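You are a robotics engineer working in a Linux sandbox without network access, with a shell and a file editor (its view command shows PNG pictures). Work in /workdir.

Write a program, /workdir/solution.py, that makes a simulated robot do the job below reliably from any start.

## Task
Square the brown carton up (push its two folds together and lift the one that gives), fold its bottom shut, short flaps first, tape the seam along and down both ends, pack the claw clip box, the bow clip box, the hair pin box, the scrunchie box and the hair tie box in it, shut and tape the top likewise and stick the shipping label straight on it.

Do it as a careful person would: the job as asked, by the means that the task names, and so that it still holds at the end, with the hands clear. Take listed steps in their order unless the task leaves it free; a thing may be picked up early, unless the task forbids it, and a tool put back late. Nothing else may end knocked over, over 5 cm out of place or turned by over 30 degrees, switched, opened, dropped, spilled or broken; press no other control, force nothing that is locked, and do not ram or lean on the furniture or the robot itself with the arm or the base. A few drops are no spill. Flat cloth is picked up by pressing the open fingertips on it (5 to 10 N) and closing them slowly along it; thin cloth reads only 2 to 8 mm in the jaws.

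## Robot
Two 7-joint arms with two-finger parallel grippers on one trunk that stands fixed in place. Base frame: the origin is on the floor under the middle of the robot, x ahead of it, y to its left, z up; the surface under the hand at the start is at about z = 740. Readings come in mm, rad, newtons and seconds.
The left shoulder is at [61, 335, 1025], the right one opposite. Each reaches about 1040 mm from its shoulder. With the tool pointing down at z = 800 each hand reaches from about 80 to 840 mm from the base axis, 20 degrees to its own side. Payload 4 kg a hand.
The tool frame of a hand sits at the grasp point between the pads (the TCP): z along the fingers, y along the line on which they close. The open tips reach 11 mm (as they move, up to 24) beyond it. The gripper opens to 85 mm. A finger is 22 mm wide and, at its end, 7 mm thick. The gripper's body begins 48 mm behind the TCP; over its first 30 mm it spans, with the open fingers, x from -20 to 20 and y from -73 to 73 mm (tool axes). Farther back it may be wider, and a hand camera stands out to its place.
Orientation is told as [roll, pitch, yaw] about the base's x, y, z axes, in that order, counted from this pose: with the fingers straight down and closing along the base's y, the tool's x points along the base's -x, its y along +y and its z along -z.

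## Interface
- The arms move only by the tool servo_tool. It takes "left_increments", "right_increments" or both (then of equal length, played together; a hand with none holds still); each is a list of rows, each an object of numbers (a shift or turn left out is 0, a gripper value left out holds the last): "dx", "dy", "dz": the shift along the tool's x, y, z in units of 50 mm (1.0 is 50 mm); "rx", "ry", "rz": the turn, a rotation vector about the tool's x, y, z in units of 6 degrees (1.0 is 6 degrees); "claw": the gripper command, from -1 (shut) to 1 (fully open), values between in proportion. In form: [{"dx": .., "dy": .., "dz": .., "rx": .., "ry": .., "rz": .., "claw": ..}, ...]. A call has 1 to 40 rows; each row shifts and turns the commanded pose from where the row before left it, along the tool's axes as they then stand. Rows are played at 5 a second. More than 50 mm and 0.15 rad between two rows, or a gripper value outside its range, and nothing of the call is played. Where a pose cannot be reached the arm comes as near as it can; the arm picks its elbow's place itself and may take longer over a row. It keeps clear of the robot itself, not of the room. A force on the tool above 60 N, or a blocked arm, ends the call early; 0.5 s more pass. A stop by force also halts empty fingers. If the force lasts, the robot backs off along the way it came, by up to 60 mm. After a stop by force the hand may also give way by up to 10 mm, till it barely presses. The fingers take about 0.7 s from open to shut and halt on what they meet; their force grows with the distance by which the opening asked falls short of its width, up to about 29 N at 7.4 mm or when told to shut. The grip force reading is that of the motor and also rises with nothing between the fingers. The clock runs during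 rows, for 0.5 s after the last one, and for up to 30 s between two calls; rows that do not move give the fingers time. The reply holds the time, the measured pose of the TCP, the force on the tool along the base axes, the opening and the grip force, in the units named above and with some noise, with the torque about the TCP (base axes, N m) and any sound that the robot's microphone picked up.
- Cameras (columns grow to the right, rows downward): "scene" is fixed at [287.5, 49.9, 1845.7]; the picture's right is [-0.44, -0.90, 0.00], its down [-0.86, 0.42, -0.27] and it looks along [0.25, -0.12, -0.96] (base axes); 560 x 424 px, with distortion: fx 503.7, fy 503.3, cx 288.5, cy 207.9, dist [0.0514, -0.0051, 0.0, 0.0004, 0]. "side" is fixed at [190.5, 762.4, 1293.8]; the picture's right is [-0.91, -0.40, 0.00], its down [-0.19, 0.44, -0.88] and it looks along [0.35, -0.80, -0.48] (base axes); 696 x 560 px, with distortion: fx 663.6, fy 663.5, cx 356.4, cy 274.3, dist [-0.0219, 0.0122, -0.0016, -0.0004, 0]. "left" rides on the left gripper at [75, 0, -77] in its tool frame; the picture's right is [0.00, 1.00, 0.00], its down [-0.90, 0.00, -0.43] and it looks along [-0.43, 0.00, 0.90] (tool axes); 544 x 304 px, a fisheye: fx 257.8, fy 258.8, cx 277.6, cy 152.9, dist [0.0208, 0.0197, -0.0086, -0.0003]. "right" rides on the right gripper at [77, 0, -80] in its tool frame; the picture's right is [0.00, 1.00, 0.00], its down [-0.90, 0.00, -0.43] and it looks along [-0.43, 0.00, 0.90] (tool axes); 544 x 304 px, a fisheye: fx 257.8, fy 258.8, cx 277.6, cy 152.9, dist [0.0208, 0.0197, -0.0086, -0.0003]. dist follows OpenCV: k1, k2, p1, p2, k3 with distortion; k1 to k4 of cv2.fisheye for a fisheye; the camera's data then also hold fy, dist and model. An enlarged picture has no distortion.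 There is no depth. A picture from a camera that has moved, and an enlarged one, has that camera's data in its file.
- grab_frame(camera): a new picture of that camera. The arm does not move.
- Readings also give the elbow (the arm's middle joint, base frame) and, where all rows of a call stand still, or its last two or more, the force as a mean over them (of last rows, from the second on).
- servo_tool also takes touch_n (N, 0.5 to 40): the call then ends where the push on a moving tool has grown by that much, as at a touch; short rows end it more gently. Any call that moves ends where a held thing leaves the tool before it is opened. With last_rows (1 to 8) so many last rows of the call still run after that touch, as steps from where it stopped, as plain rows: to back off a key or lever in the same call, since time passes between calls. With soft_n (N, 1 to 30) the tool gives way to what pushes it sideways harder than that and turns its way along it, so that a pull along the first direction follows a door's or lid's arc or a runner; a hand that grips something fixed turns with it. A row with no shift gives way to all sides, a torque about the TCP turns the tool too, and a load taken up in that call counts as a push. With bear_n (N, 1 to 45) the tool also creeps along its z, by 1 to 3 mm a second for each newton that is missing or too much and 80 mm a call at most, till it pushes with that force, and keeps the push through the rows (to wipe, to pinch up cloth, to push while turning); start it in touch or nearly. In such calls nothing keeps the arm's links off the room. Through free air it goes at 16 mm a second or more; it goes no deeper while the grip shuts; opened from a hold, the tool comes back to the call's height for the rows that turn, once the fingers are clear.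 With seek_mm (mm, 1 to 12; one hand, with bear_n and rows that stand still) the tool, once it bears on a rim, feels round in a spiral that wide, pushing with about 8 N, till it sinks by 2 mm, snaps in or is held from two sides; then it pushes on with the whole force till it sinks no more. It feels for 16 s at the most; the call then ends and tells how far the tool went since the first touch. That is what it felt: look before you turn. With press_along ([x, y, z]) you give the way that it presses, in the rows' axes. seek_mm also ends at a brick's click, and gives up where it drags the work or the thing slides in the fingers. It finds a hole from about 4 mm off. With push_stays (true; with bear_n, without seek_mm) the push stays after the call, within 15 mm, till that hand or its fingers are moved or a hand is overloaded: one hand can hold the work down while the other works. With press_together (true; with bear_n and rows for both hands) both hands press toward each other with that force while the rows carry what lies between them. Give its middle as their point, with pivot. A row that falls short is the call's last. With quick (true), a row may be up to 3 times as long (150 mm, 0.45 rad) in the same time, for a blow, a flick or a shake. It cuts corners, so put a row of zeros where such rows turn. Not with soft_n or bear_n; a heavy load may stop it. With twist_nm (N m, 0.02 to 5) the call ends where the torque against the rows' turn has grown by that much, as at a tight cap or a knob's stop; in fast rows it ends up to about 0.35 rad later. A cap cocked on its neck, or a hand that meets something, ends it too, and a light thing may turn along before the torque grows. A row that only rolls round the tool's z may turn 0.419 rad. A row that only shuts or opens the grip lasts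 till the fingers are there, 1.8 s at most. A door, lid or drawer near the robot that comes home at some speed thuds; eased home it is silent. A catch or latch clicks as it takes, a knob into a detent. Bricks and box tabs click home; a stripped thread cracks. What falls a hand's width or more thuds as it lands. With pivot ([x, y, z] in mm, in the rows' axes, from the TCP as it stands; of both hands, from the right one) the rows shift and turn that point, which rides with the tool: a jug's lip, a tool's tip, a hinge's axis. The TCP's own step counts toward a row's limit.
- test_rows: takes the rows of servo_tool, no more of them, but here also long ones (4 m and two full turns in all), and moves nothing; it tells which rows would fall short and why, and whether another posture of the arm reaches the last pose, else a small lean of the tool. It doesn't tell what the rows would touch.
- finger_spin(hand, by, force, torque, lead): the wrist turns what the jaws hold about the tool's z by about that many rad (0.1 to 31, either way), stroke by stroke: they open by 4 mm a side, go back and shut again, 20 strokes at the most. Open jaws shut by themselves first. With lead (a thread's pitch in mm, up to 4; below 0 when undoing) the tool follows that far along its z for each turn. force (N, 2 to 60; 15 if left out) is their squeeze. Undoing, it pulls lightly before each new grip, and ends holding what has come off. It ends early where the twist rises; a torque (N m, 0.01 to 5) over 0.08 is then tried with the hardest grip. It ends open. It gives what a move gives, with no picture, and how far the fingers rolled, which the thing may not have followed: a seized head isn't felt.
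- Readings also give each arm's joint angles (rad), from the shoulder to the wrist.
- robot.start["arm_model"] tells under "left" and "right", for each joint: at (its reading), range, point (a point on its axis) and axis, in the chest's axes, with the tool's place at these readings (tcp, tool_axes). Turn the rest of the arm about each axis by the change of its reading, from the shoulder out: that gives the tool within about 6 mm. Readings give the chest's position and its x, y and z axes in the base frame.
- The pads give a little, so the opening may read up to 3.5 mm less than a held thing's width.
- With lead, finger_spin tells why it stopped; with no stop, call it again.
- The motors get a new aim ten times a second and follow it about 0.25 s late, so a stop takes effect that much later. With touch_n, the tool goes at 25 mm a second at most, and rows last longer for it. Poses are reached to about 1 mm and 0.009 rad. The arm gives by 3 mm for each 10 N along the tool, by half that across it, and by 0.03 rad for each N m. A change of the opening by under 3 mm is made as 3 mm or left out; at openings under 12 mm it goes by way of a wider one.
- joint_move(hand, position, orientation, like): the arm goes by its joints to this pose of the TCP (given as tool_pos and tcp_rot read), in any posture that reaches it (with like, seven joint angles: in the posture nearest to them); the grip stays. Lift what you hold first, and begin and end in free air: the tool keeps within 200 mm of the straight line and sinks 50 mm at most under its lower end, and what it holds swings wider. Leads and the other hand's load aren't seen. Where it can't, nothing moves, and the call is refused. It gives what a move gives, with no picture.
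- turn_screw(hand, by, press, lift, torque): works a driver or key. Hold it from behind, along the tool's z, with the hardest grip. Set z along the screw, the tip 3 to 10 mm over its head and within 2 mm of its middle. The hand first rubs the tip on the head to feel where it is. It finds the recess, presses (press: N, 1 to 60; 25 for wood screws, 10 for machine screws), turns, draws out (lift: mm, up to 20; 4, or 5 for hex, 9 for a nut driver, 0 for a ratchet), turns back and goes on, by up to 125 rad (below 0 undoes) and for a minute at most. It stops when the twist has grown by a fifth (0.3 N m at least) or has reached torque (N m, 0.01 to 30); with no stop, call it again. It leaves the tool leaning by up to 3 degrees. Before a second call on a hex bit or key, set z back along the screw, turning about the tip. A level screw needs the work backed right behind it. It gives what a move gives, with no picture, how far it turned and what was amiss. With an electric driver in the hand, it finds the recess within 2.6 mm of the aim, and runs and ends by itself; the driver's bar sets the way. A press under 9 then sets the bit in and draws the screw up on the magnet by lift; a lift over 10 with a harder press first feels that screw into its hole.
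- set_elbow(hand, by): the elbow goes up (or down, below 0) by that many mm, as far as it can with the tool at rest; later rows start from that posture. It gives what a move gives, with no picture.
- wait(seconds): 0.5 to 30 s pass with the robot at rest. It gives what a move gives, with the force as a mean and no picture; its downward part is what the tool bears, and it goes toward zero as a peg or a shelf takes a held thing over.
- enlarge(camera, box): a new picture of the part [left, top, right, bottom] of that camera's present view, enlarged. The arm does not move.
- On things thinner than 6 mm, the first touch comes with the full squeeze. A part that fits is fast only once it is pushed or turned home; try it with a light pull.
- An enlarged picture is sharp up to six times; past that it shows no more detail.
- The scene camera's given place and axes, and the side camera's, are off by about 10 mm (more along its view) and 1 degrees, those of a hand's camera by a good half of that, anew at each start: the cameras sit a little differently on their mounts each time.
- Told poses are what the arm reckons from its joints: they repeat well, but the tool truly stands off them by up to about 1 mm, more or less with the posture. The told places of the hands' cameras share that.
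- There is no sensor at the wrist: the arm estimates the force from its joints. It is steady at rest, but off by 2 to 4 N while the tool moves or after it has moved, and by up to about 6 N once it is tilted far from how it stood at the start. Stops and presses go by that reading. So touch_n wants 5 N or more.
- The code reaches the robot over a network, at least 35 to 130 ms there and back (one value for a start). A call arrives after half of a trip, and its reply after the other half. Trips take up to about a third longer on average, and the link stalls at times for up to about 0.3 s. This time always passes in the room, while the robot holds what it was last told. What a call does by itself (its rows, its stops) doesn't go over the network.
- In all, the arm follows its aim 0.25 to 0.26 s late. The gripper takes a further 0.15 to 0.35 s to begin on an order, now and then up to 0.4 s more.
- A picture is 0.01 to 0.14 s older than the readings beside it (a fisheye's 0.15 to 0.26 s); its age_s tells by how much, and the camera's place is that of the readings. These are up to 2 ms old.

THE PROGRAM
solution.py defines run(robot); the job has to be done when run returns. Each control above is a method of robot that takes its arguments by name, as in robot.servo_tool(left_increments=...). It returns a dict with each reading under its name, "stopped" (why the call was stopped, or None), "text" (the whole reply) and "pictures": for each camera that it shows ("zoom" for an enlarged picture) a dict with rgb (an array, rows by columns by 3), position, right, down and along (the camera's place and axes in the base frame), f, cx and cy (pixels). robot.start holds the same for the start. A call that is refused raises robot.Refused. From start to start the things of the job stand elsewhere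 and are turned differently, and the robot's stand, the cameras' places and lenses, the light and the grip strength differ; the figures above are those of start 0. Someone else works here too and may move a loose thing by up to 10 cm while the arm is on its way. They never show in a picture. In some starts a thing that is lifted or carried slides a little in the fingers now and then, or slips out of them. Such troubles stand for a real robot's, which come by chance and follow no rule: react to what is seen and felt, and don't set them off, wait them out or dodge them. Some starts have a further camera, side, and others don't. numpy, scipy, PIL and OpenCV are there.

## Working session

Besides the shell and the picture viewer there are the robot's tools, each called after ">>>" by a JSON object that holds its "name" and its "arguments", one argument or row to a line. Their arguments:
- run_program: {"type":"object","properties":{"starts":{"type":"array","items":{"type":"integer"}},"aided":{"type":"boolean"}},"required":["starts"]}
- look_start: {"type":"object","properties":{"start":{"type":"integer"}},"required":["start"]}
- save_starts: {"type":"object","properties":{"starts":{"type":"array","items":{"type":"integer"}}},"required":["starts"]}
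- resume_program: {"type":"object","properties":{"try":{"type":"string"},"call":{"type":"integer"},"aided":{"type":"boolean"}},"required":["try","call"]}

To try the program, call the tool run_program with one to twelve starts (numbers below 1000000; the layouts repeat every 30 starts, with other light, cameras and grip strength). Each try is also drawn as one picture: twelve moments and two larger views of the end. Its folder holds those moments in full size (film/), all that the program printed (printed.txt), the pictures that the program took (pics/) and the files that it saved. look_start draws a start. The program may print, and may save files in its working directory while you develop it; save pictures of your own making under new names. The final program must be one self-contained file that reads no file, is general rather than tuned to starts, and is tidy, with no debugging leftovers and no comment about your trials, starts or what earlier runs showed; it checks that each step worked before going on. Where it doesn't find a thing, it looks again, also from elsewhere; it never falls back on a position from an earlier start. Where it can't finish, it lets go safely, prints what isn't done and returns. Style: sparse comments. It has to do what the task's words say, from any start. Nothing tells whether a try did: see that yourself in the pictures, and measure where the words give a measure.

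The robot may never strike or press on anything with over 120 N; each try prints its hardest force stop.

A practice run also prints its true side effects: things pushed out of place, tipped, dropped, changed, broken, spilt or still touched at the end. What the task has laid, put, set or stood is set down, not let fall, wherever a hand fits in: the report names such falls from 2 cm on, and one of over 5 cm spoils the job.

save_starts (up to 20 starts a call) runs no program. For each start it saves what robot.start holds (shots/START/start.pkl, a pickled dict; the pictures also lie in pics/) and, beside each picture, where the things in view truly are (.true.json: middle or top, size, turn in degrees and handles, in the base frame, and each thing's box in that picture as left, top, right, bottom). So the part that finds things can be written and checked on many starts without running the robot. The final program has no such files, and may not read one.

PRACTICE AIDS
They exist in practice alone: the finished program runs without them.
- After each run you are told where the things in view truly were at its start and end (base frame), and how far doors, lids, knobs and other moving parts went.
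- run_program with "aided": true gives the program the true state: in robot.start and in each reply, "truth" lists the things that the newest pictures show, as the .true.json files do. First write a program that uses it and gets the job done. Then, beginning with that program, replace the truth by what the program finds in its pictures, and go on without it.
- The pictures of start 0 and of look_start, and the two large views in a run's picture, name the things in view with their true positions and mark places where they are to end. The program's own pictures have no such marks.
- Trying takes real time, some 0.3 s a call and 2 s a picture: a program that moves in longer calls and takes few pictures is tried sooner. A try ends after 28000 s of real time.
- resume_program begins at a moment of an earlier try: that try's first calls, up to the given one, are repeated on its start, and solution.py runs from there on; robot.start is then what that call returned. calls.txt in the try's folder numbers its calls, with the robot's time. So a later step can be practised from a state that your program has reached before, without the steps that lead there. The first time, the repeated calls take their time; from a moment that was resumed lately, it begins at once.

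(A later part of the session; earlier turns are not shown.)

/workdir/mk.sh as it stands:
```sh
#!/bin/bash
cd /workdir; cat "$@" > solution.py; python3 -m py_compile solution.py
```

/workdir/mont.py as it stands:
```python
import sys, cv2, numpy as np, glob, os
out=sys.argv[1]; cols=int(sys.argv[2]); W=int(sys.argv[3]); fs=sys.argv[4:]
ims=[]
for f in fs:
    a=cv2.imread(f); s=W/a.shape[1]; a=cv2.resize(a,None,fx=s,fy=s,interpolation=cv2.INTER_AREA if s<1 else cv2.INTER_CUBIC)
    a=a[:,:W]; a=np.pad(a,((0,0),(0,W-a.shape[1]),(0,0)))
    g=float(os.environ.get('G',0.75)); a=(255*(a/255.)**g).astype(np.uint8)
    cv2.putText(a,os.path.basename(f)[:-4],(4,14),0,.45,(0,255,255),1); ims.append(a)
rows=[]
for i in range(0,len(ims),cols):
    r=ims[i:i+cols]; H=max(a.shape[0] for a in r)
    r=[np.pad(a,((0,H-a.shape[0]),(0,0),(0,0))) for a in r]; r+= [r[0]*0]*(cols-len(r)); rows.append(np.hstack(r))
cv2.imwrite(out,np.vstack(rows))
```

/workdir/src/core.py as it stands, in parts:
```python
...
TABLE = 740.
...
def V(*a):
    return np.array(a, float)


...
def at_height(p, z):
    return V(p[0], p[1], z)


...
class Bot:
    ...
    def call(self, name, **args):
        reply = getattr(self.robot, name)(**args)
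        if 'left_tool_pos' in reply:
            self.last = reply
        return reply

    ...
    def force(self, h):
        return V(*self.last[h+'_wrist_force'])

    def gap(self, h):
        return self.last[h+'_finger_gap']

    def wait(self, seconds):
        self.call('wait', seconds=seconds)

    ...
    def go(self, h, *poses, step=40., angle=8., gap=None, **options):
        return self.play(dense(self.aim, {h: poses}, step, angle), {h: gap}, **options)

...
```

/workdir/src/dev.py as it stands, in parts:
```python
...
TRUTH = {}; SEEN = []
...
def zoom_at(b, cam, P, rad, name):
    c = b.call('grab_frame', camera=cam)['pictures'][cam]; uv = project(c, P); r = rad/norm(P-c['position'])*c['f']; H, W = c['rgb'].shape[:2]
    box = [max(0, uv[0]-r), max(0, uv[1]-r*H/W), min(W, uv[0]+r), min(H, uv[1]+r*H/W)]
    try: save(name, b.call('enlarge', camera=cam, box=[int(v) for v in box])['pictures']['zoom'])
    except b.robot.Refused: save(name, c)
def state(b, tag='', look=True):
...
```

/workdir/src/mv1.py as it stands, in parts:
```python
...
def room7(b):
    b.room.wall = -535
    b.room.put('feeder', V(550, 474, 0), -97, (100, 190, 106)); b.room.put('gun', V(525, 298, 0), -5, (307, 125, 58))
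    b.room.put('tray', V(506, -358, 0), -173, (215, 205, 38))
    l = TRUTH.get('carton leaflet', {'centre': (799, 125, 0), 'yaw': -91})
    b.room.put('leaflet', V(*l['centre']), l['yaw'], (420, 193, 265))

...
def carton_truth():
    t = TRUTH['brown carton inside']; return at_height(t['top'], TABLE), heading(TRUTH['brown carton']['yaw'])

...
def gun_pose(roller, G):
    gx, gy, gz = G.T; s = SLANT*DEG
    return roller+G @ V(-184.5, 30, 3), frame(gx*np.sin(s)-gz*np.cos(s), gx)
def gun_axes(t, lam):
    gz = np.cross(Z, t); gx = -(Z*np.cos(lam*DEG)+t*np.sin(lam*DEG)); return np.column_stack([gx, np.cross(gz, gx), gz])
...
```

```bash
cd /workdir && cat src/cam.py src/dev.py src/mv1.py exp/e8.py exp/e10.py exp/e11.py
```

```text
def project(c, P):
    d = np.asarray(P, float)-c['position']
    x, y, z = d @ c['right'], d @ c['down'], d @ c['along']
    k = c.get('dist')
    if c.get('model') == 'fisheye':
        r = np.hypot(x, y)+1e-9
        t = np.arctan2(r, z)
        m = t*(1+k[0]*t**2+k[1]*t**4+k[2]*t**6+k[3]*t**8)/r
        x, y = x*m, y*m
    else:
        x, y = x/z, y/z
        if k is not None:
            r2 = x*x+y*y
            m = 1+k[0]*r2+k[1]*r2**2+k[4]*r2**3
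            x, y = x*m+2*k[2]*x*y+k[3]*(r2+2*x*x), y*m+k[2]*(r2+2*y*y)+2*k[3]*x*y
    return np.stack([c['f']*x+c['cx'], c.get('fy', c['f'])*y+c['cy']], -1)


def rays(c, uv):
    uv = np.asarray(uv, float)
    K = np.array([[c['f'], 0, c['cx']], [0, c.get('fy', c['f']), c['cy']], [0, 0, 1]])
    undistort = cv2.fisheye.undistortPoints if c.get('model') == 'fisheye' else cv2.undistortPoints
    n = undistort(uv.reshape(-1, 1, 2), K, np.asarray(c.get('dist', np.zeros(5)), float)).reshape(-1, 2)
    return unit(n[:, :1]*c['right']+n[:, 1:]*c['down']+c['along']).reshape(uv.shape[:-1]+(3,))


def on_plane(c, uv, z):
    d = rays(c, uv)
    return c['position']+d*((z-c['position'][2])/d[..., 2])[..., None]


def viewpoint(target, along, distance, up):
    """The tool pose whose camera looks at the target, with up at the picture's top."""
    R = frame(along, up) @ turn(Y, 25.5)
    return target-unit(along)*distance-R @ V(76, 0, -78), R

import pickle, time
np.set_printoptions(precision=1, suppress=True, linewidth=200)
TRUTH = {}; SEEN = []
_call = Bot.call
def _dev_call(self, name, **a):
    r = _call(self, name, **a)
    for t in r.get('truth', []): TRUTH[t['name']] = t
    SEEN[:] = [t['name'] for t in r.get('truth', [])]
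    if name in ('joint_move', 'set_elbow'): print('   ', name, a['hand'], 't=%.0f' % r['t'], np.round(r[a['hand']+'_joint angles'], 2).tolist())
    if r.get('stopped'): print('    STOP', r['stopped'][:90])
    return r
Bot.call = _dev_call
_stage = Bot.stage
def _dev_stage(self, h, poses, *a, **k):
    m = _stage(self, h, poses, *a, **k)
    if m < 30: print('    stage', h, 'margin %.0f' % m, np.round(self.joints(h), 2).tolist())
    return m
Bot.stage = _dev_stage
def save(name, p):
    cv2.imwrite(name+'.png', p['rgb'][:, :, ::-1]); pickle.dump(p, open(name+'.pkl', 'wb'))
def snap(b, cam, name):
    p = b.call('grab_frame', camera=cam)['pictures'][cam]; save(name, p); return p
def zoom_at(b, cam, P, rad, name):
    c = b.call('grab_frame', camera=cam)['pictures'][cam]; uv = project(c, P); r = rad/norm(P-c['position'])*c['f']; H, W = c['rgb'].shape[:2]
    box = [max(0, uv[0]-r), max(0, uv[1]-r*H/W), min(W, uv[0]+r), min(H, uv[1]+r*H/W)]
    try: save(name, b.call('enlarge', camera=cam, box=[int(v) for v in box])['pictures']['zoom'])
    except b.robot.Refused: save(name, c)
def state(b, tag='', look=True):
    if look: b.call('grab_frame', camera='scene')
    s = tag+' t=%.0f' % b.last['t']
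    for h in HANDS: s += ' %s%s' % (h[0], str(np.round(b.force(h)).astype(int).tolist()).replace(' ', ''))
    s += ' '+' '.join(''.join(w[0] for w in n.split()[2:])+'=%.0f' % t['now'] for n, t in sorted(TRUTH.items()) if 'now' in t and n in SEEN and abs(t['now']) > .9)
    if 'brown carton' in SEEN:
        c = TRUTH['brown carton']; s += ' | c%s y%.0f t%.0f' % (str([int(v) for v in c['centre']]).replace(' ', ''), c['yaw'], c['tilt'])
    print(s)

LONG, SHORT, HIGH, FLAP = 213.5, 153.5, 91., 73.
def lean(n, r, g):
    """Fingers toward n, the hand standing back along r by g degrees, its camera on the outer side."""
    return frame(n*np.cos(g*DEG)-r*np.sin(g*DEG), -n*np.sin(g*DEG)-r*np.cos(g*DEG))
def side_pose(point, n, r, g, gap):
    R = lean(n, r, g); return point-R[:, 2]*tip_reach(gap)+R[:, 0]*10, R
def tip_over(b, c, u, c1, u1, rho=35, g=46, gap=70, roll=90):
    yaw = wrap(bearing(u1)-bearing(u)); hold = LONG/2+1.75-5
    def poses(c, k, half):
        w = turn(Z, yaw*k) @ u; r = turn(w, rho-roll*k) @ Z
        return [side_pose(c-s*w*half, s*w, r, g, gap) for s in (1, -1)]
    top = TABLE+160 if roll else c[2]+15
    A = [poses(at_height(c, TABLE+270), 0, 150), poses(c, 0, 140)]
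    W = [poses(at_height(c+(c1-c)*k, top), k, hold) for k in np.linspace(0, 1, 19)]
    E = [poses(c1, 1, 140), poses(at_height(c1, TABLE+270), 1, 150)]
    for i, h in enumerate(HANDS): b.stage(h, [p[i] for p in A+W+E], gap, alone=True)
    b.both(A[1]); b.both(poses(c, 0, 118), step=10); b.both(poses(c, 0, hold), step=3); state(b, 'squeeze')
    b.both(*W, step=15); state(b, 'air')
    b.both(poses(c1+8*Z, 1, hold), step=15); b.both(poses(c1-1*Z, 1, hold), step=3); state(b, 'down')
    b.both(poses(c1, 1, 112), step=3, letting_go=True); b.both(E[0], step=12); state(b, 'open')
    b.both(E[1])
def room7(b):
    b.room.wall = -535
    b.room.put('feeder', V(550, 474, 0), -97, (100, 190, 106)); b.room.put('gun', V(525, 298, 0), -5, (307, 125, 58))
    b.room.put('tray', V(506, -358, 0), -173, (215, 205, 38))
    l = TRUTH.get('carton leaflet', {'centre': (799, 125, 0), 'yaw': -91})
    b.room.put('leaflet', V(*l['centre']), l['yaw'], (420, 193, 265))

def touching(point, normal, R, gap=0.):
    """The pose in which the fingertips just meet a face."""
    return at_tip(point+normal*(10*abs(R[:, 0] @ normal)+(gap/2+6)*abs(R[:, 1] @ normal)), R, gap)
def flap_pose(hinge, n, angle, R, s=55, off=2.):
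    f = Z*np.cos(angle*DEG)+n*np.sin(angle*DEG); o = Z*np.sin(angle*DEG)-n*np.cos(angle*DEG)
    return touching(hinge+s*f+off*o, o, R)
def carton_truth():
    t = TRUTH['brown carton inside']; return at_height(t['top'], TABLE), heading(TRUTH['brown carton']['yaw'])

def fold_long(b, c, t, top, along=30):
    """top: height of the shut flaps' upper face"""
    g = np.cross(Z, t); RL = lean(-g, Z, 48); RR = lean(-t, Z, 90); m = at_height(c+along*t, top-2)
    def pair(a, lift=0):
        L = flap_pose(m+g*SHORT/2, -g, a, RL, s=np.interp(a, (30, 80), (55, 42)))
        f = Z*np.cos(a*DEG)+g*np.sin(a*DEG); o = Z*np.sin(a*DEG)-g*np.cos(a*DEG)
        R = touching(m-g*SHORT/2+55*f+2*o+Z*4*np.sin(a*DEG)*0, o, RR, 0)
        return [shift(L, lift*Z), shift(R, lift*Z)]
    hold = at_tip(m+2*Z, RR, 30)
    for i, h in enumerate(HANDS): b.stage(h, [p[i] for p in (pair(-25, 110), pair(-25), pair(45), pair(90))], 0, alone=True)
    b.both(pair(-25))
    b.both(*[pair(a) for a in np.arange(-20, 46, 5)]); state(b, 'long45')
    b.both(*[pair(a) for a in np.arange(50, 81, 5)]); state(b, 'long80')
    b.go('left', pair(88)[0], pair(98)[0], step=4); state(b, 'L down')
    b.go('right', shift(hold, 3*Z), step=4, gap=30); state(b, 'cross')
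    b.go('right', shift(hold, -8*Z), step=3); state(b, 'press')
    b.nudge('left', 20*Z+10*g, step=6); b.nudge('left', 100*Z+60*g); state(b, 'alone')
SLANT = 20
def gun_pose(roller, G):
    gx, gy, gz = G.T; s = SLANT*DEG
    return roller+G @ V(-184.5, 30, 3), frame(gx*np.sin(s)-gz*np.cos(s), gx)
def gun_axes(t, lam):
    gz = np.cross(Z, t); gx = -(Z*np.cos(lam*DEG)+t*np.sin(lam*DEG)); return np.column_stack([gx, np.cross(gz, gx), gz])
def roller_now(b):
    p, R = b.pose('left'); p0, R0 = gun_pose(V(0, 0, 0), np.eye(3)); return p-R @ R0.T @ p0
def take_gun(b, roller, yaw):
    P = gun_pose(roller, turn(Z, yaw))
    b.stage('left', [shift(P, 220*Z), P], 55)
    b.go('left', shift(P, 40*Z)); b.go('left', P, step=12); b.grip('left', 0)
    b.nudge('left', 20*Z, step=4); b.nudge('left', 200*Z, step=20)
def run(robot):
    b = Bot(robot); state(b); room7(b)
    c, u = carton_truth()
    b.both((shift(b.aim['left'], -35*u), shift(b.aim['right'], 35*u)), step=8, letting_go=True)
    b.both((shift(b.aim['left'], 140*Z), shift(b.aim['right'], 140*Z))); state(b)
    c, u = carton_truth(); b.room.put('carton', c, bearing(u), (220, 160, 245))
    def pair(a, lift=0): return [shift(flap_pose(at_height(c, 904)-s*u*LONG/2, s*u, a, lean(s*u, Z, 72)), lift*Z) for s in (1, -1)]
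    for i, h in enumerate(HANDS): b.stage(h, [p[i] for p in (pair(-25, 90), pair(-25), pair(60), pair(130))], 0, alone=True)
    b.both(pair(-25))
    a0 = -25
    for a in (30, 60, 90, 100, 110, 120, 130, 140):
        b.both(*[pair(x) for x in np.arange(a0+5, a+1, 5)]); state(b, 'a%d' % a); a0 = a
        if max(b.force(h)[2] for h in HANDS) > 12: break
    snap(b, 'side', 'side')
    b.both(*[pair(x) for x in np.arange(a0, 29, -10)]); state(b, 'back')
    b.both(*[pair(x) for x in np.arange(30, a0+1, 10)]); b.wait(15); state(b, 'held')
    b.both(*[pair(x) for x in np.arange(a0, 29, -10)]); state(b, 'back')
    b.both(pair(30, 100)); state(b, 'end');  [snap(b, k, k) for k in ('scene', 'left', 'right')]
def run(robot):
    b = Bot(robot); state(b); room7(b); b.aim['right'] = shift(b.aim['right'], -4*Z)
    c, u = carton_truth(); b.room.put('carton', c, bearing(u), (220, 160, 170)); t = -u
    take_gun(b, V(431, 289, 769)+turn(Z, -4.7) @ V(234.5, -30, 0), -4.7)
    snap(b, 'left', 'l0'); state(b); print(TRUTH['blue tape gun']); b.wait(20); snap(b, 'left', 'l1'); state(b); print(TRUTH['blue tape gun'])
    P = lambda a, z, lam: gun_pose(at_height(c, 909+z)+t*a, gun_axes(t, lam))
    way = [P(-170, 40, 0), P(-150, -45, 0), P(-118, -45, 0), P(-118, 10, 0), P(0, 13, 5), P(105, 13, 35), P(118, -10, 55), P(118, -50, 60), P(150, -50, 25)]
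    print(b.follow('left', b.joints('left')[None], dense(b.aim, {'left': way})['left'], b.other_arm('left')+1e4))
    b.go('left', way[0], step=25, angle=5); state(b); print(TRUTH['blue tape gun'])
    b.go('left', way[1]); state(b); [snap(b, k, k) for k in ('scene', 'side', 'left', 'right')]
def run(robot):
    b = Bot(robot); state(b); room7(b)
    c, u = carton_truth(); t = -u; g = np.cross(Z, t)
    P = lambda a, z, lam: gun_pose(at_height(c, 909+z)+t*a+5*g, gun_axes(t, lam))
    def st(tag):
        b.call('grab_frame', camera='scene'); G = TRUTH['blue tape gun']; h = V(*G['handles'][0])-c; m = V(*G['centre'])-c; k = at_height(TRUTH['brown carton inside']['top'], TABLE)-c
        A = np.array([t, g, Z])
        print(tag, 'FL', A @ b.force('left'), 'T', np.round(A @ b.last['left_ft_torque'], 2).tolist(), 'FR', A @ b.force('right'), 'gap', b.gap('left'), 'h', A @ h, 'm', A @ m, 'tilt', G['tilt'], 'car', (A @ k)[:2], [l for l in b.last['text'].split('\n') if 'sound' in l])
    for a in (-130, -122, -116, -110, -104):
        b.go('left', P(a, -45, 0), step=3); st(a)
    zoom_at(b, 'side', at_height(c, 870)-108*t, 90, 'z0')
    for z in (-30, -15, 0):
        b.go('left', P(-106, z, 0), step=3); st(z)
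    b.go('left', P(-104, 8, 0), P(-95, 8, 0), step=3); st('top')
    zoom_at(b, 'side', at_height(c, 890)-108*t, 90, 'z1')
    for a in (-80, -65):
        b.go('left', P(a, 7, 0), step=3); st(a)
    zoom_at(b, 'side', at_height(c, 900)-90*t, 90, 'z2'); zoom_at(b, 'scene', at_height(c, 900)-90*t, 110, 'z3')
```

```bash
cd /workdir && cat src/mv0.py src/calib0.py && cat runs/023_start7/printed.txt && ls runs/023_start7 && cat shots/7/*scene.true.json 2>/dev/null | head -c 3000; ls shots/7 shots/7/pics
```

```text
TABLE = 740.
LONG, SHORT, HIGH, FLAP = 207., 147., 88., 73.
def reach(gap): return 24.3-57*(1-np.sqrt(1-(gap/114-.103)**2))
def at_tip(tip, R, gap=0.): return tip-R[:, 2]*reach(gap), R
def flat(v): return unit(V(v[0], v[1], 0))
def heading(deg): return V(np.cos(deg*D), np.sin(deg*D), 0)
def lean(n, r, g):
    """fingers point along n, the hand stands back along r by g degrees; the camera is on the outer side"""
    return frame(n*np.cos(g*D)-r*np.sin(g*D), -n*np.sin(g*D)-r*np.cos(g*D))
def side_pose(point, n, r, g, gap):
    R = lean(n, r, g); return point-R[:, 2]*reach(gap)+R[:, 0]*10, R
def state(b, tag=''):
    b.grab('scene'); T = b.truth; s = tag+' t=%.0f' % b.last['t']
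    for h in SIDES: s += ' %s%s' % (h[0], np.round(b.force(h)).astype(int))
    s += ' '+' '.join(''.join(w[0] for w in n.split()[2:])+'=%.0f' % t['now'] for n, t in sorted(T.items()) if 'now' in t and n in b.seen)
    c = T['brown carton']; s += ' | c%s yaw %s tilt %s' % (c['centre'], c['yaw'], c['tilt'])
    print(s)
def pop(b, lf, u):
    v = np.cross(Z, u); R = frame(-Z, -v); rf = lf+357*u
    b.go2(at_tip(lf-20*u+90*Z, R), at_tip(rf+16*u+90*Z, R), gaps=(0, 0))
    b.go2(at_tip(lf-14*u+12*Z, R), at_tip(rf+14*u+12*Z, R))
    b.go2(at_tip(lf-14*u+1.5*Z, R), at_tip(rf+14*u+1.5*Z, R), step=4)
    load = 17.
    def poses(th):
        k = np.interp(th, (25, 50), (1, 0)); d = (LONG+3+SHORT*np.cos(th*D))*u+SHORT*np.sin(th*D)*Z
        be = np.degrees(np.arctan2(d[2], d @ u))*np.interp(th, (15, 50), (0, .6))
        Rr = axr(v, -be) @ R; n = axr(v, -be) @ u; RL = axr(v, -np.interp(th, (40, 90), (0, 38))) @ R
        over = np.interp(th, (0, 25, 50), (3.5, 3.5, 12))
        return (at_tip(lf+(k*load+(1-k)*2-7)*u+np.interp(th, (40, 90), (1.5, 5.5))*Z, RL),
                at_tip(lf+d+5*Z+n*(7-k*load-(1-k)*2)+Rr[:, 2]*over, Rr))
    def follow(ths):
        P = [poses(t) for t in ths]; return b.play({h: [p[i] for p in P] for i, h in enumerate(SIDES)})
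    b.go2(*poses(0), step=3); state(b, 'load')
    follow(np.arange(2, 25, 2)); state(b, '24')
    follow(np.arange(26, 51, 2)); state(b, '50')
    follow(np.arange(53, 93, 3)); state(b, '95')
    follow(np.arange(88, 46, -4)); state(b, '47')
    b.go2((b.p['left']-15*u+5*Z, None), (b.p['right']+40*u-10*Z, None), step=8); state(b, 'free')
def overbend(b, lf, u, th0):
    v = np.cross(Z, u); R = frame(-Z, -v)
    RL = lean(v, Z, 52); tip = lf+105*u-(HIGH/2+FLAP-10)*v
    b.go('left', b.p['left']+170*Z, R, gap=70)
    b.go('left', *at_tip(tip-70*v+170*Z, RL, 70)); b.go('left', *at_tip(tip-45*v+35*Z, RL, 70)); b.go('left', *at_tip(tip+18*Z, RL, 70), step=15)
    b.go('left', *at_tip(tip+(3.5+6-5)*Z, RL, 70), step=4); state(b, 'hold')
    def pose(th):
        s = SHORT-20; w = u*np.cos(th*D)+Z*np.sin(th*D)
        x = max(SHORT*np.cos(th*D), s*np.cos(th*D))
        return at_tip(lf+(LONG+x+9)*u+(s*np.sin(th*D)+3)*Z, R)
    b.go('right', *pose(th0-12), step=15)
    b.play({'right': [pose(t) for t in np.arange(th0-8, 130, 4).tolist()+[131]]}); state(b, 'over')
    b.note(b.r.wait(seconds=20)); state(b, 'held')
    b.play({'right': [pose(t) for t in np.arange(128, 60, -5)]}); state(b, 'back')
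    b.go2((b.p['left']+8*Z, None), (b.p['right']+30*u, None), step=8)
    b.go('left', b.p['left']-60*v+30*Z); state(b, 'free')
def tip_over(b, c, u, c1, u1, rho=35, g=46, gap=70):
    """carry the carton (middle c) to c1 while it turns by a quarter, the near side going up"""
    yaw = np.degrees(np.arctan2(np.cross(u, u1)[2], u @ u1))
    def poses(c, k, half):
        w = axr(Z, yaw*k) @ u; r = axr(w, rho-90*k) @ Z
        return [side_pose(c-s*w*half, s*w, r, g, gap) for s in (1, -1)]
    b.go2(*poses(c+170*Z, 0, 150), gaps=(gap, gap)); b.go2(*poses(c, 0, 140))
    b.go2(*poses(c, 0, 118), step=10); b.go2(*poses(c, 0, 103.5), step=3); state(b, 'squeeze')
    top = TABLE+160
    W = [poses(c+(top-c[2])*k*Z, 0, 103.5) for k in np.linspace(0, 1, 7)[1:]]
    W += [poses(V(*(c+(c1-c)*k)[:2], top), k, 103.5) for k in np.linspace(0, 1, 19)[1:]]
    b.play({h: [p[i] for p in W] for i, h in enumerate(SIDES)}); state(b, 'air')
    b.go2(*poses(c1+8*Z, 1, 103.5), step=15); b.go2(*poses(c1-1*Z, 1, 103.5), step=3); state(b, 'down')
    b.go2(*poses(c1, 1, 112), step=3); b.go2(*poses(c1, 1, 140), step=12); state(b, 'open')
    b.go2(*poses(c1+140*Z, 1, 150))
from scipy.optimize import least_squares
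def shifted(c, e):
    A = np.array([c['right'], c['down'], c['along']]).T
    B = A @ Rot.from_rotvec(e[3:]*D).as_matrix()
    return dict(c, position=c['position']+A @ e[:3], right=B[:, 0], down=B[:, 1], along=B[:, 2])
def table_view(c, z, box, s):
    xs = np.arange(box[0], box[1], 1/s); ys = np.arange(box[2], box[3], 1/s)
    P = np.stack(np.broadcast_arrays(xs[:, None], ys[None], z), -1)
    uv = project(c, P).astype(np.float32); H, W = c['rgb'].shape[:2]
    d = P-c['position']; n = np.linalg.norm(d, axis=-1)
    ok = (uv[..., 0] > 3) & (uv[..., 0] < W-4) & (uv[..., 1] > 3) & (uv[..., 1] < H-4) & (d @ c['along'] > .45*n) & (-d[..., 2] > .5*n)
    return cv2.remap(c['rgb'], uv[..., 0], uv[..., 1], cv2.INTER_CUBIC), ok, uv
def finger_mask(c):
    H, W = c['rgb'].shape[:2]; m = np.zeros((H, W), np.uint8)
    for s in (1, -1):
        cv2.fillPoly(m, [np.int32([(c['cx']+s*x, y) for x, y in ((70, 180), (125, 180), (165, 230), (235, 230), (260, H), (0, H), (0, 275), (100, 275), (75, 230))])], 1)
    return m > 0
def calibrate(views, z=760., s=1.):
    box = (200, 950, -720, 620); sift = cv2.SIFT_create(1500, contrastThreshold=0.012); F = []
    for c in views:
        im, ok, uv = table_view(c, z, box, s)
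        ok &= cv2.remap(np.uint8(~finger_mask(c)), uv[..., 0], uv[..., 1], cv2.INTER_NEAREST) > 0
        g = cv2.cvtColor(im, cv2.COLOR_RGB2GRAY); g = np.uint8(np.clip(g*(140/np.median(g[ok])), 0, 255))
        kp, de = sift.detectAndCompute(g, cv2.erode(np.uint8(ok), np.ones((9, 9))))
        xy = np.array([k.pt for k in kp])-0.25
        P = np.c_[box[0]+xy[:, 1]/s, box[2]+xy[:, 0]/s, np.full(len(xy), z)]
        d = rays(c, project(c, P)); F.append((d @ np.array([c['right'], c['down'], c['along']]).T, de, P))
    I, J, A, B = [], [], [], []
    for i in range(len(views)):
        for j in range(i):
            for m, n in cv2.BFMatcher().knnMatch(F[i][1], F[j][1], k=2):
                if m.distance < .75*n.distance and np.linalg.norm(F[i][2][m.queryIdx]-F[j][2][m.trainIdx]) < 150:
                    I.append(i); J.append(j); A.append(F[i][0][m.queryIdx]); B.append(F[j][0][m.trainIdx])
    I, J, A, B = map(np.array, (I, J, A, B))
    def miss(e):
        C = [shifted(c, e) for c in views]; O = np.array([c['position'] for c in C]); M = np.array([[c['right'], c['down'], c['along']] for c in C])
        a = np.einsum('ni,nij->nj', A, M[I]); b = np.einsum('ni,nij->nj', B, M[J]); n = np.cross(a, b)
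        return np.einsum('ni,ni->n', O[I]-O[J], n)/np.linalg.norm(n, axis=1)
    e = np.zeros(6); prior = V(6, 6, 6, .7, .7, .7)
    for gate in (25, 6, 2.5):
        keep = np.abs(miss(e)) < gate
        e = least_squares(lambda x: np.r_[miss(x)[keep], 2*x/prior], e, loss='soft_l1', f_scale=gate/4).x
    return e, int(keep.sum()), float(np.std(miss(e)[keep])), np.bincount(np.r_[I[keep], J[keep]])
 t=331 l[-1,-2,-2] r[2,-4,7] bbf=90 bw=90 fbf=90 lbf=90 lw=90 rbf=90 rw=90 | c[441,40,861] y-136 t90
-130 FL [-2.8 -1.5 -0.8] T [0.7, -0.64, 0.46] FR [-1.3 -3.9  7.3] gap 22.1 h [-160.7   10.6  353. ] m [-178.3    4.   259. ] tilt 94 car [0. 0.] []
-122 FL [-1.1 -0.2 -2.9] T [0.36, -0.57, 0.31] FR [-1.2 -4.   7.3] gap 22.1 h [-153.    11.5  353. ] m [-169.8    4.1  260. ] tilt 94 car [0. 0.] []
-116 FL [-4.  -0.5 -1.8] T [0.52, 0.04, 0.28] FR [ 0.3 -3.7  6.6] gap 22.1 h [-147.3   11.6  353. ] m [-167.     4.2  260. ] tilt 94 car [0. 0.] []
-110 FL [-5.2 -0.5 -2.8] T [0.36, 0.42, 0.23] FR [ 1.3 -3.2  6.5] gap 22.3 h [-141.6   11.7  353. ] m [-162.7    4.2  261. ] tilt 94 car [1.4 0. ] []
-104 FL [-6.9 -1.7 -2.4] T [0.44, 0.5, 0.26] FR [ 2.4 -3.3  6.3] gap 22.8 h [-135.3   11.1  353. ] m [-159.2    3.6  261. ] tilt 94 car [2.1 0.7] []
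-30 FL [-6.  -2.  -2.6] T [0.69, 0.31, 0.16] FR [ 2.7 -3.1  6.3] gap 22.8 h [-137.4   11.7  367. ] m [-159.2    5.   275. ] tilt 94 car [2.1 0.7] []
-15 FL [-7.1 -0.4 -4.1] T [0.34, 0.21, 0.31] FR [ 2.7 -3.1  6.2] gap 22.8 h [-136.    11.8  382. ] m [-159.2    5.   290. ] tilt 94 car [2.1 0.7] []
0 FL [-5.3 -0.3 -3.4] T [0.4, 0.39, 0.04] FR [ 2.7 -3.3  6.2] gap 22.8 h [-136.    11.8  397. ] m [-159.2    5.   305. ] tilt 94 car [2.1 0.7] []
top FL [-6.9  0.   0.2] T [0.05, 0.62, 0.18] FR [ 2.7 -3.2  6.2] gap 23.3 h [-126.1   10.5  409. ] m [-151.4    3.   318. ] tilt 94 car [2.1 0.7] []
-80 FL [-8.2 -2.8  2.5] T [0.26, 0.68, 0.26] FR [ 2.6 -3.2  6.3] gap 25.2 h [-108.4   10.1  407. ] m [-141.5    3.2  318. ] tilt 93 car [2.1 0.7] []
-65 FL [-8.5 -2.9  5.3] T [0.16, 0.9, 0.05] FR [ 2.4 -3.1  6.5] gap 26.9 h [-90.7   9.7 407. ] m [-130.2    3.4  321. ] tilt 93 car [2.1 0.7] []
calls.txt
film
film.png
pics
printed.txt
solution.py
z0.pkl
z0.png
z1.pkl
z1.png
z2.pkl
z2.png
z3.pkl
z3.png
shots/7:
pics
start.pkl

shots/7/pics:
000_left.json
000_left.png
000_left.true.json
000_right.json
000_right.png
000_right.true.json
000_scene.json
000_scene.png
000_scene.true.json
000_side.json
000_side.png
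000_side.true.json
```

View /workdir/start0/pics/000_side.png

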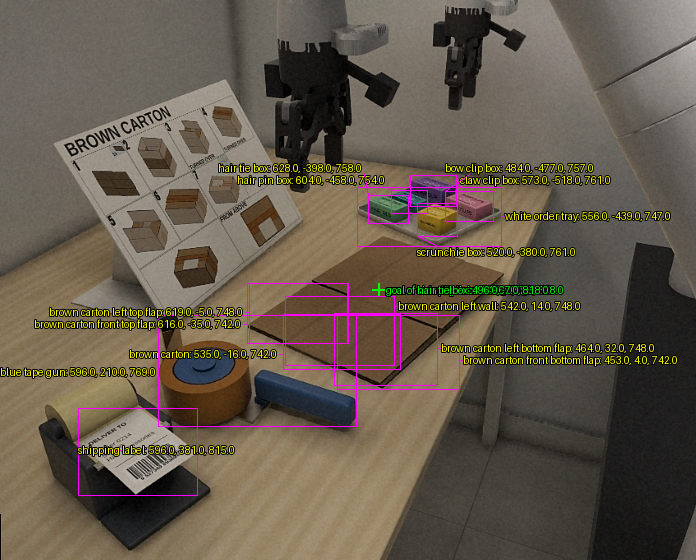

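```bash
cd /workdir && python3 mont.py tmp/m.png 2 700 runs/023_start7/z0.png runs/023_start7/z1.png runs/023_start7/z2.png runs/023_start7/z3.png; cat shots/7/pics/000_side.true.json | head -c 3500
```

```text
{"time_s": 0.0, "things": [{"name": "brown carton", "centre": [469.0, 49.0, 742.0], "size": [210.0, 91.0, 4.0], "yaw": -96.0, "tilt": 0, "foot_top_z": [740.0, 743.0], "box": [356, 385, 409, 408]}, {"name": "claw clip box", "centre": [562.0, -418.0, 761.0], "size": [85.0, 46.0, 34.0], "yaw": -171.0, "tilt": 0, "foot_top_z": [744.0, 778.0], "box": [523, 280, 576, 307]}, {"name": "brown carton inside", "top": [430.0, 54.0, 818.0], "size": [198.0, 138.0], "yaw": -96.0}, {"name": "bow clip box", "centre": [464.0, -428.0, 757.0], "size": [80.0, 50.0, 26.0], "yaw": -176.0, "tilt": 0, "foot_top_z": [744.0, 770.0], "box": [574, 291, 628, 316]}, {"name": "hair pin box", "centre": [557.0, -350.0, 754.0], "size": [70.0, 36.0, 20.0], "yaw": -175.0, "tilt": 0, "foot_top_z": [744.0, 764.0], "box": [512, 295, 555, 315]}, {"name": "scrunchie box", "centre": [446.0, -326.0, 761.0], "size": [54.0, 54.0, 34.0], "yaw": -169.0, "tilt": 0, "foot_top_z": [744.0, 778.0], "box": [563, 298, 605, 328]}, {"name": "hair tie box", "centre": [548.0, -287.0, 758.0], "size": [75.0, 40.0, 28.0], "yaw": -172.0, "tilt": 0, "foot_top_z": [744.0, 772.0], "box": [494, 296, 544, 320]}, {"name": "shipping label", "centre": [531.0, 478.0, 815.0], "size": [70.0, 100.0, 0.0], "yaw": -97.0, "tilt": 0, "foot_top_z": [813.0, 816.0], "box": [65, 379, 176, 429]}, {"name": "white order tray", "centre": [506.0, -358.0, 747.0], "size": [215.0, 205.0, 14.0], "yaw": -173.0, "tilt": 0, "foot_top_z": [740.0, 754.0], "box": [481, 292, 638, 337]}, {"name": "brown carton left wall", "centre": [472.0, 79.0, 748.0], "moves":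 "turns", "axis": [-0.99, 0.11, 0.0], "pivot": [464.0, 5.0, 749.0], "now": 2.0, "shut_open": [90.0, 0.0], "box": [358, 356, 485, 403]}, {"name": "brown carton left bottom flap", "centre": [393.0, 88.0, 748.0], "handles": [[361.0, 68.0, 749.0]], "moves": "turns", "axis": [-0.11, -0.99, 0.03], "pivot": [431.0, 84.0, 748.0], "now": 0.0, "shut_open": [90.0, 0.0], "box": [406, 370, 530, 421]}, {"name": "brown carton front bottom flap", "centre": [386.0, 59.0, 742.0], "handles": [[360.0, 96.0, 742.0]], "moves": "turns", "axis": [0.11, 0.99, 0.0], "pivot": [424.0, 55.0, 742.0], "now": 0.0, "shut_open": [90.0, 0.0], "box": [408, 380, 560, 426]}, {"name": "brown carton left top flap", "centre": [552.0, 70.0, 748.0], "handles": [[581.0, 67.0, 748.0]], "moves": "turns", "axis": [0.11, 0.99, -0.03], "pivot": [514.0, 75.0, 748.0], "now": 0.0, "shut_open": [90.0, 0.0], "box": [324, 344, 437, 384]}, {"name": "brown carton front top flap", "centre": [552.0, 40.0, 742.0], "handles": [[582.0, 37.0, 742.0]], "moves": "turns", "axis": [-0.11, -0.99, 0.0], "pivot": [514.0, 44.0, 742.0], "now": 0.0, "shut_open": [90.0, 0.0], "box": [323, 371, 358, 386]}, {"name": "brown carton back wall", "centre": [452.0, -100.0, 751.0], "moves": "turns", "axis": [-0.99, 0.11, 0.0], "pivot": [440.0, -204.0, 749.0], "now": 178.0, "shut_open": [90.0, 0.0], "box": [436, 328, 577, 372]}, {"name": "brown carton back bottom flap", "centre": [369.0, -90.0, 751.0], "handles": [[335.0, -121.0, 751.0]], "moves": "turns", "axis": [-0.11, -0.99, 0.0], "pivot": [407.0, -94.0, 751.0], "now": 0.0, "shut_open": [90.0, 0.0], "box": [489, 341, 615, 387]}]}
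```

View /workdir/tmp/m.png

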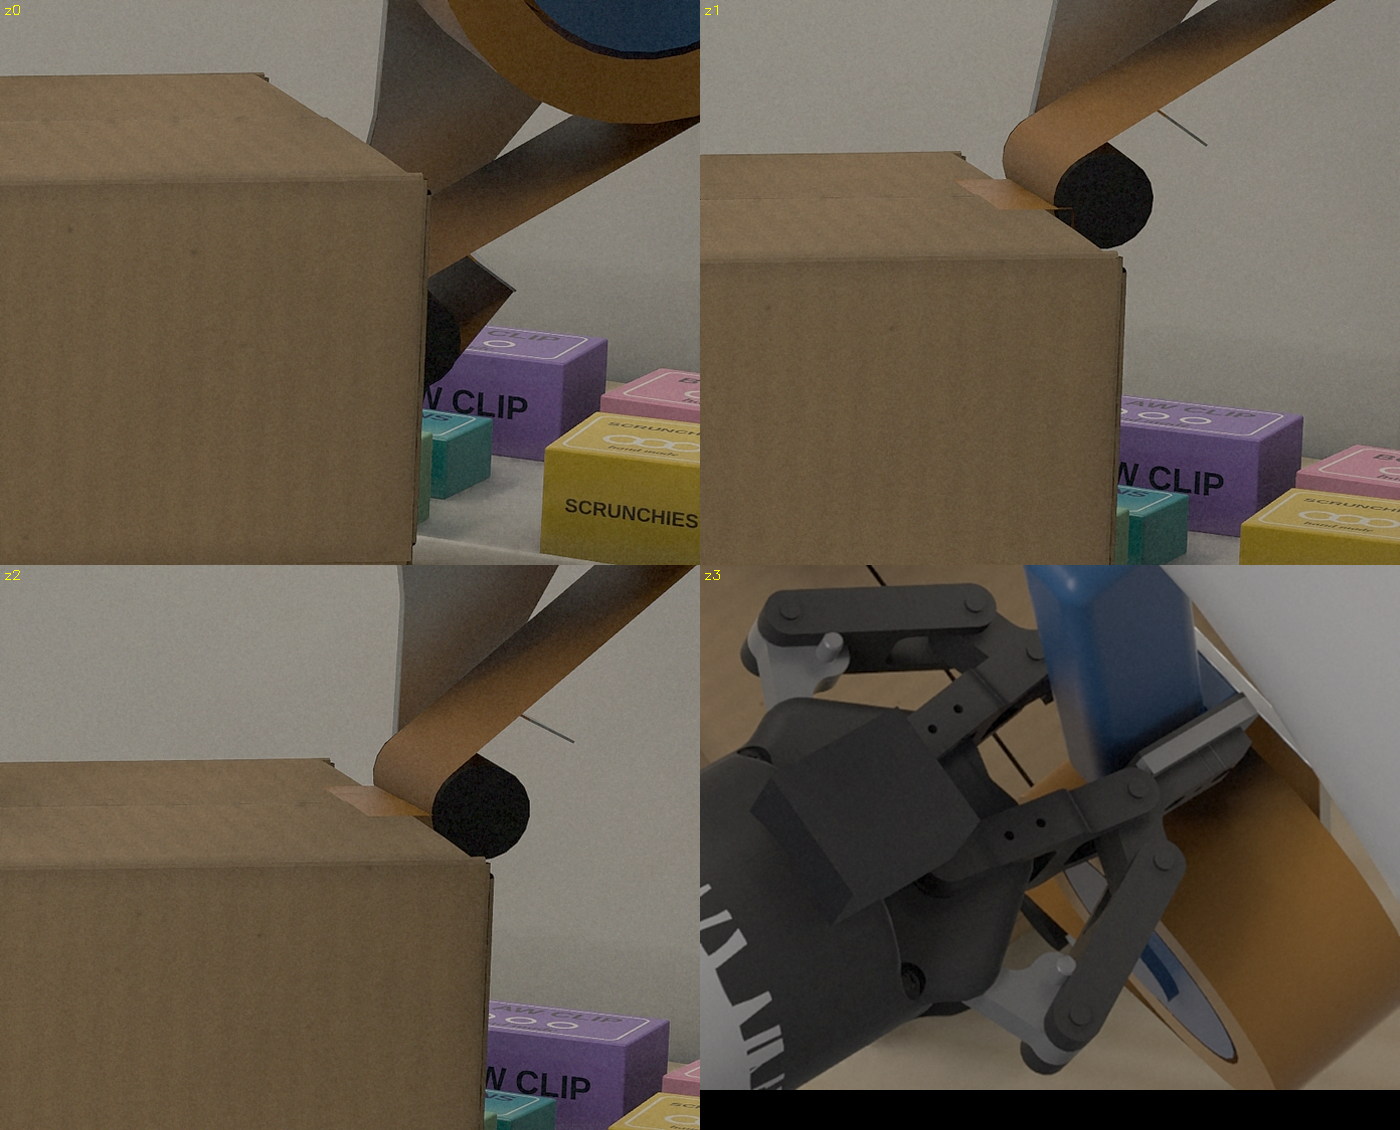

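```bash
cd /workdir && cat > exp/e12.py <<'EOF'
def run(robot):
    b = Bot(robot); state(b); room7(b)
    c, u = carton_truth(); t = -u; g = np.cross(Z, t)
    P = lambda a, z, lam: gun_pose(at_height(c, 909+z)+t*a+5*g, gun_axes(t, lam))
    def st(tag):
        b.wait(1); b.call('grab_frame', camera='scene'); G = TRUTH['blue tape gun']; h = V(*G['handles'][0])-c; m = V(*G['centre'])-c; k = at_height(TRUTH['brown carton inside']['top'], TABLE)-c
        A = np.array([t, g, Z])
        print(tag, 'FL', A @ b.force('left'), 'T', np.round(A @ b.last['left_ft_torque'], 2).tolist(), 'FR', A @ b.force('right'), 'gap', b.gap('left'), 'h', A @ h, 'm', A @ m, 'car', (A @ k)[:2], [l for l in b.last['text'].split('\n') if 'sound' in l])
    b.go('left', P(-130, -45, 0), step=5); st(-130)
    b.go('left', P(-112, -45, 0), step=3); st(-112)
    for z in (0, 12, 18):
        b.go('left', P(-112, z, 0), step=3); st(z)
    zoom_at(b, 'side', at_height(c, 900)-108*t, 70, 'z0')
    b.go('left', P(-95, 18, 0), step=3); st('top')
    zoom_at(b, 'side', at_height(c, 900)-100*t, 70, 'z1')
    b.go('left', P(-92, 8, 0), step=3); st('down')
    for a in (-80, -65, -50):
        b.go('left', P(a, 8, 0), step=3); st(a)
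    zoom_at(b, 'side', at_height(c, 900)-70*t, 70, 'z2')
    b.go('left', P(-50, 25, 0), step=3); st('up')
    zoom_at(b, 'side', at_height(c, 900)-70*t, 70, 'z3')
EOF
./mk.sh src/core.py src/cam.py src/dev.py src/mv1.py exp/e12.py
```

```text
(no output)
```

>>> {"name": "resume_program", "arguments": {
  "try": "022_start7",
  "call": 186,
  "aided": true
}}

```text
start 7: the program ran to its end; ended at 369 s after 42 calls; force stops 0; side effects: ct carton back bottom is still touched; ct carton front bottom is still touched; ct gun is still touched; picture: runs/024_start7/film.png
truly, at the start (base frame, mm): brown carton middle [469.0, 49.0, 742.0], turned -96.0 degrees; claw clip box middle [562.0, -418.0, 761.0], turned -171.0 degrees; brown carton inside top [430.0, 54.0, 818.0], turned -96.0 degrees; bow clip box middle [464.0, -428.0, 757.0], turned -176.0 degrees; hair pin box middle [557.0, -350.0, 754.0], turned -175.0 degrees; scrunchie box middle [446.0, -326.0, 761.0], turned -169.0 degrees; hair tie box middle [548.0, -287.0, 758.0], turned -172.0 degrees; shipping label middle [531.0, 478.0, 815.0], turned -97.0 degrees; white order tray middle [506.0, -358.0, 747.0], turned -173.0 degrees; brown carton left wall middle [472.0, 79.0, 748.0], turned to 2.0 degrees (shut 90.0, open 0.0); brown carton left bottom flap middle [393.0, 88.0, 748.0], turned to 0.0 degrees (shut 90.0, open 0.0); brown carton front bottom flap middle [386.0, 59.0, 742.0], turned to 0.0 degrees (shut 90.0, open 0.0); brown carton left top flap middle [552.0, 70.0, 748.0], turned to 0.0 degrees (shut 90.0, open 0.0); brown carton front top flap middle [552.0, 40.0, 742.0], turned to 0.0 degrees (shut 90.0, open 0.0); brown carton back wall middle [452.0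, -100.0, 751.0], turned to 178.0 degrees (shut 90.0, open 0.0); brown carton back bottom flap middle [369.0, -90.0, 751.0], turned to 0.0 degrees (shut 90.0, open 0.0)
truly, at the end (base frame, mm): brown carton middle [442.0, 42.0, 861.0], turned -136.0 degrees; claw clip box middle [562.0, -418.0, 761.0], turned -171.0 degrees; brown carton inside top [496.0, -13.0, 901.0], turned -136.0 degrees; bow clip box middle [464.0, -428.0, 757.0], turned -176.0 degrees; hair pin box middle [557.0, -350.0, 754.0], turned -175.0 degrees; scrunchie box middle [446.0, -326.0, 761.0], turned -169.0 degrees; hair tie box middle [548.0, -287.0, 758.0], turned -172.0 degrees; shipping label middle [531.0, 478.0, 815.0], turned -97.0 degrees; brown carton left bottom flap middle [545.0, 35.0, 903.0], turned to 90.0 degrees (shut 90.0, open 0.0); brown carton back bottom flap middle [523.0, -40.0, 907.0], turned to 90.3 degrees (shut 90.0, open 0.0); brown carton front bottom flap middle [469.0, 15.0, 907.0], turned to 90.3 degrees (shut 90.0, open 0.0); blue tape gun middle [420.0, -77.0, 1071.0], turned 96.0 degrees; brown carton right bottom flap middle [447.0, -61.0, 903.0], turned to 90.0 degrees (shut 90.0, open 0.0); brown carton left wall middle [572.0, 62.0, 861.0], turned to 90.1 degrees (shut 90.0, open 0.0); brown carton back wall middle [550.0, -68.0, 861.0], turned to 89.9 degrees (shut 90.0, open 0.0); brown carton right wall middle [420.0, -88.0, 861.0], turned to 90.1 degrees (shut 90.0, open 0.0)
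truly, parts that move: brown carton left wall turns from 90 (shut) to 0 (open) degrees: 2 at the start, 2 to 90.2 on the way, 90.1 at the end; brown carton left bottom flap turns from 90 (shut) to 0 (open) degrees: 0 at the start, 0 to 90 on the way, 90 at the end; brown carton front bottom flap turns from 90 (shut) to 0 (open) degrees: 0 at the start, 0 to 90.3 on the way, 90.3 at the end; brown carton left top flap turns from 90 (shut) to 0 (open) degrees: 0 at the start, 0 to 0 on the way, 0 at the end; brown carton front top flap turns from 90 (shut) to 0 (open) degrees: 0 at the start, 0 to 0 on the way, 0 at the end; brown carton back wall turns from 90 (shut) to 0 (open) degrees: 178 at the start, 89.8 to 178 on the way, 89.9 at the end; brown carton back bottom flap turns from 90 (shut) to 0 (open) degrees: 0 at the start, 0 to 90.3 on the way, 90.3 at the end; brown carton right bottom flap turns from 90 (shut) to 0 (open) degrees: 89.7 at the start, 89.7 to 90 on the way, 90 at the end
 t=331 l[-1,-2,-2] r[2,-4,7] bbf=90 bw=90 fbf=90 lbf=90 lw=90 rbf=90 rw=90 | c[441,40,861] y-136 t90
-130 FL [-1.4 -1.7 -1.6] T [0.72, -0.56, 0.3] FR [-1.3 -3.9  7.3] gap 22.1 h [-160.7   10.6  353. ] m [-178.3    4.   260. ] car [0. 0.] []
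-112 FL [-4.9 -1.4 -5.2] T [0.22, 0.23, 0.37] FR [ 1.1 -3.7  7.1] gap 22.1 h [-143.8   10.9  353. ] m [-164.8    3.5  261. ] car [1.4 0. ] []
0 FL [-4.8 -1.1 -3.3] T [0.51, 0.1, 0.29] FR [ 1.6 -3.5  7. ] gap 22.3 h [-143.1   11.6  397. ] m [-164.1    4.2  305. ] car [1.4 0. ] []
12 FL [-2.2  0.  -0.8] T [0.59, -0.5, 0.26] FR [ 1.5 -3.6  7.1] gap 22.1 h [-142.3   11.   410. ] m [-160.6    3.6  317. ] car [1.4 0. ] []
18 FL [-2.7 -1.7 -4.2] T [0.34, -0.62, 0.48] FR [ 1.5 -3.5  7.1] gap 22.1 h [-142.3   11.   415. ] m [-160.6    3.6  322. ] car [1.4 0. ] []
top FL [-1.8 -0.8 -0.5] T [0.24, -0.63, 0.43] FR [ 1.7 -3.3  6.6] gap 22.1 h [-125.4   11.2  416. ] m [-143.6    3.9  323. ] car [1.4 0. ] []
down FL [-2.5 -1.5 14.4] T [0.22, -0.85, 0.22] FR [ 1.8 -3.   6.3] gap 22.1 h [-125.3    7.   415. ] m [-141.5    1.8  322. ] car [0.7 0.7] []
-80 FL [-2.5 -0.6 12.9] T [0.1, -0.86, 0.28] FR [ 1.8 -3.   6.3] gap 22.1 h [-114.     5.8  415. ] m [-129.5    2.7  321. ] car [0.7 0.7] []
-65 FL [-5.  -0.3 10.8] T [-0.1, -0.96, 0.62] FR [ 1.8 -3.   6.3] gap 22.1 h [-98.4   4.6 415. ] m [-114.7    5.1  321. ] car [0.7 0.7] []
-50 FL [-4.  -1.  13.4] T [0.29, -0.91, 0.47] FR [ 1.9 -3.1  6.2] gap 22.1 h [-82.8   4.9 415. ] m [-98.4   4.6 321. ] car [0.7 0.7] []
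up FL [-0.6 -1.1 -2.2] T [0.54, -0.48, 0.26] FR [ 1.5 -3.2  6.6] gap 22.1 h [-81.4   6.4 425. ] m [-97.7   6.8 331. ] car [1.4 0. ] []
```

```bash
cd /workdir && python3 mont.py tmp/m.png 2 600 runs/024_start7/z0.png runs/024_start7/z1.png runs/024_start7/z2.png runs/024_start7/z3.png
```

```text
(no output)
```

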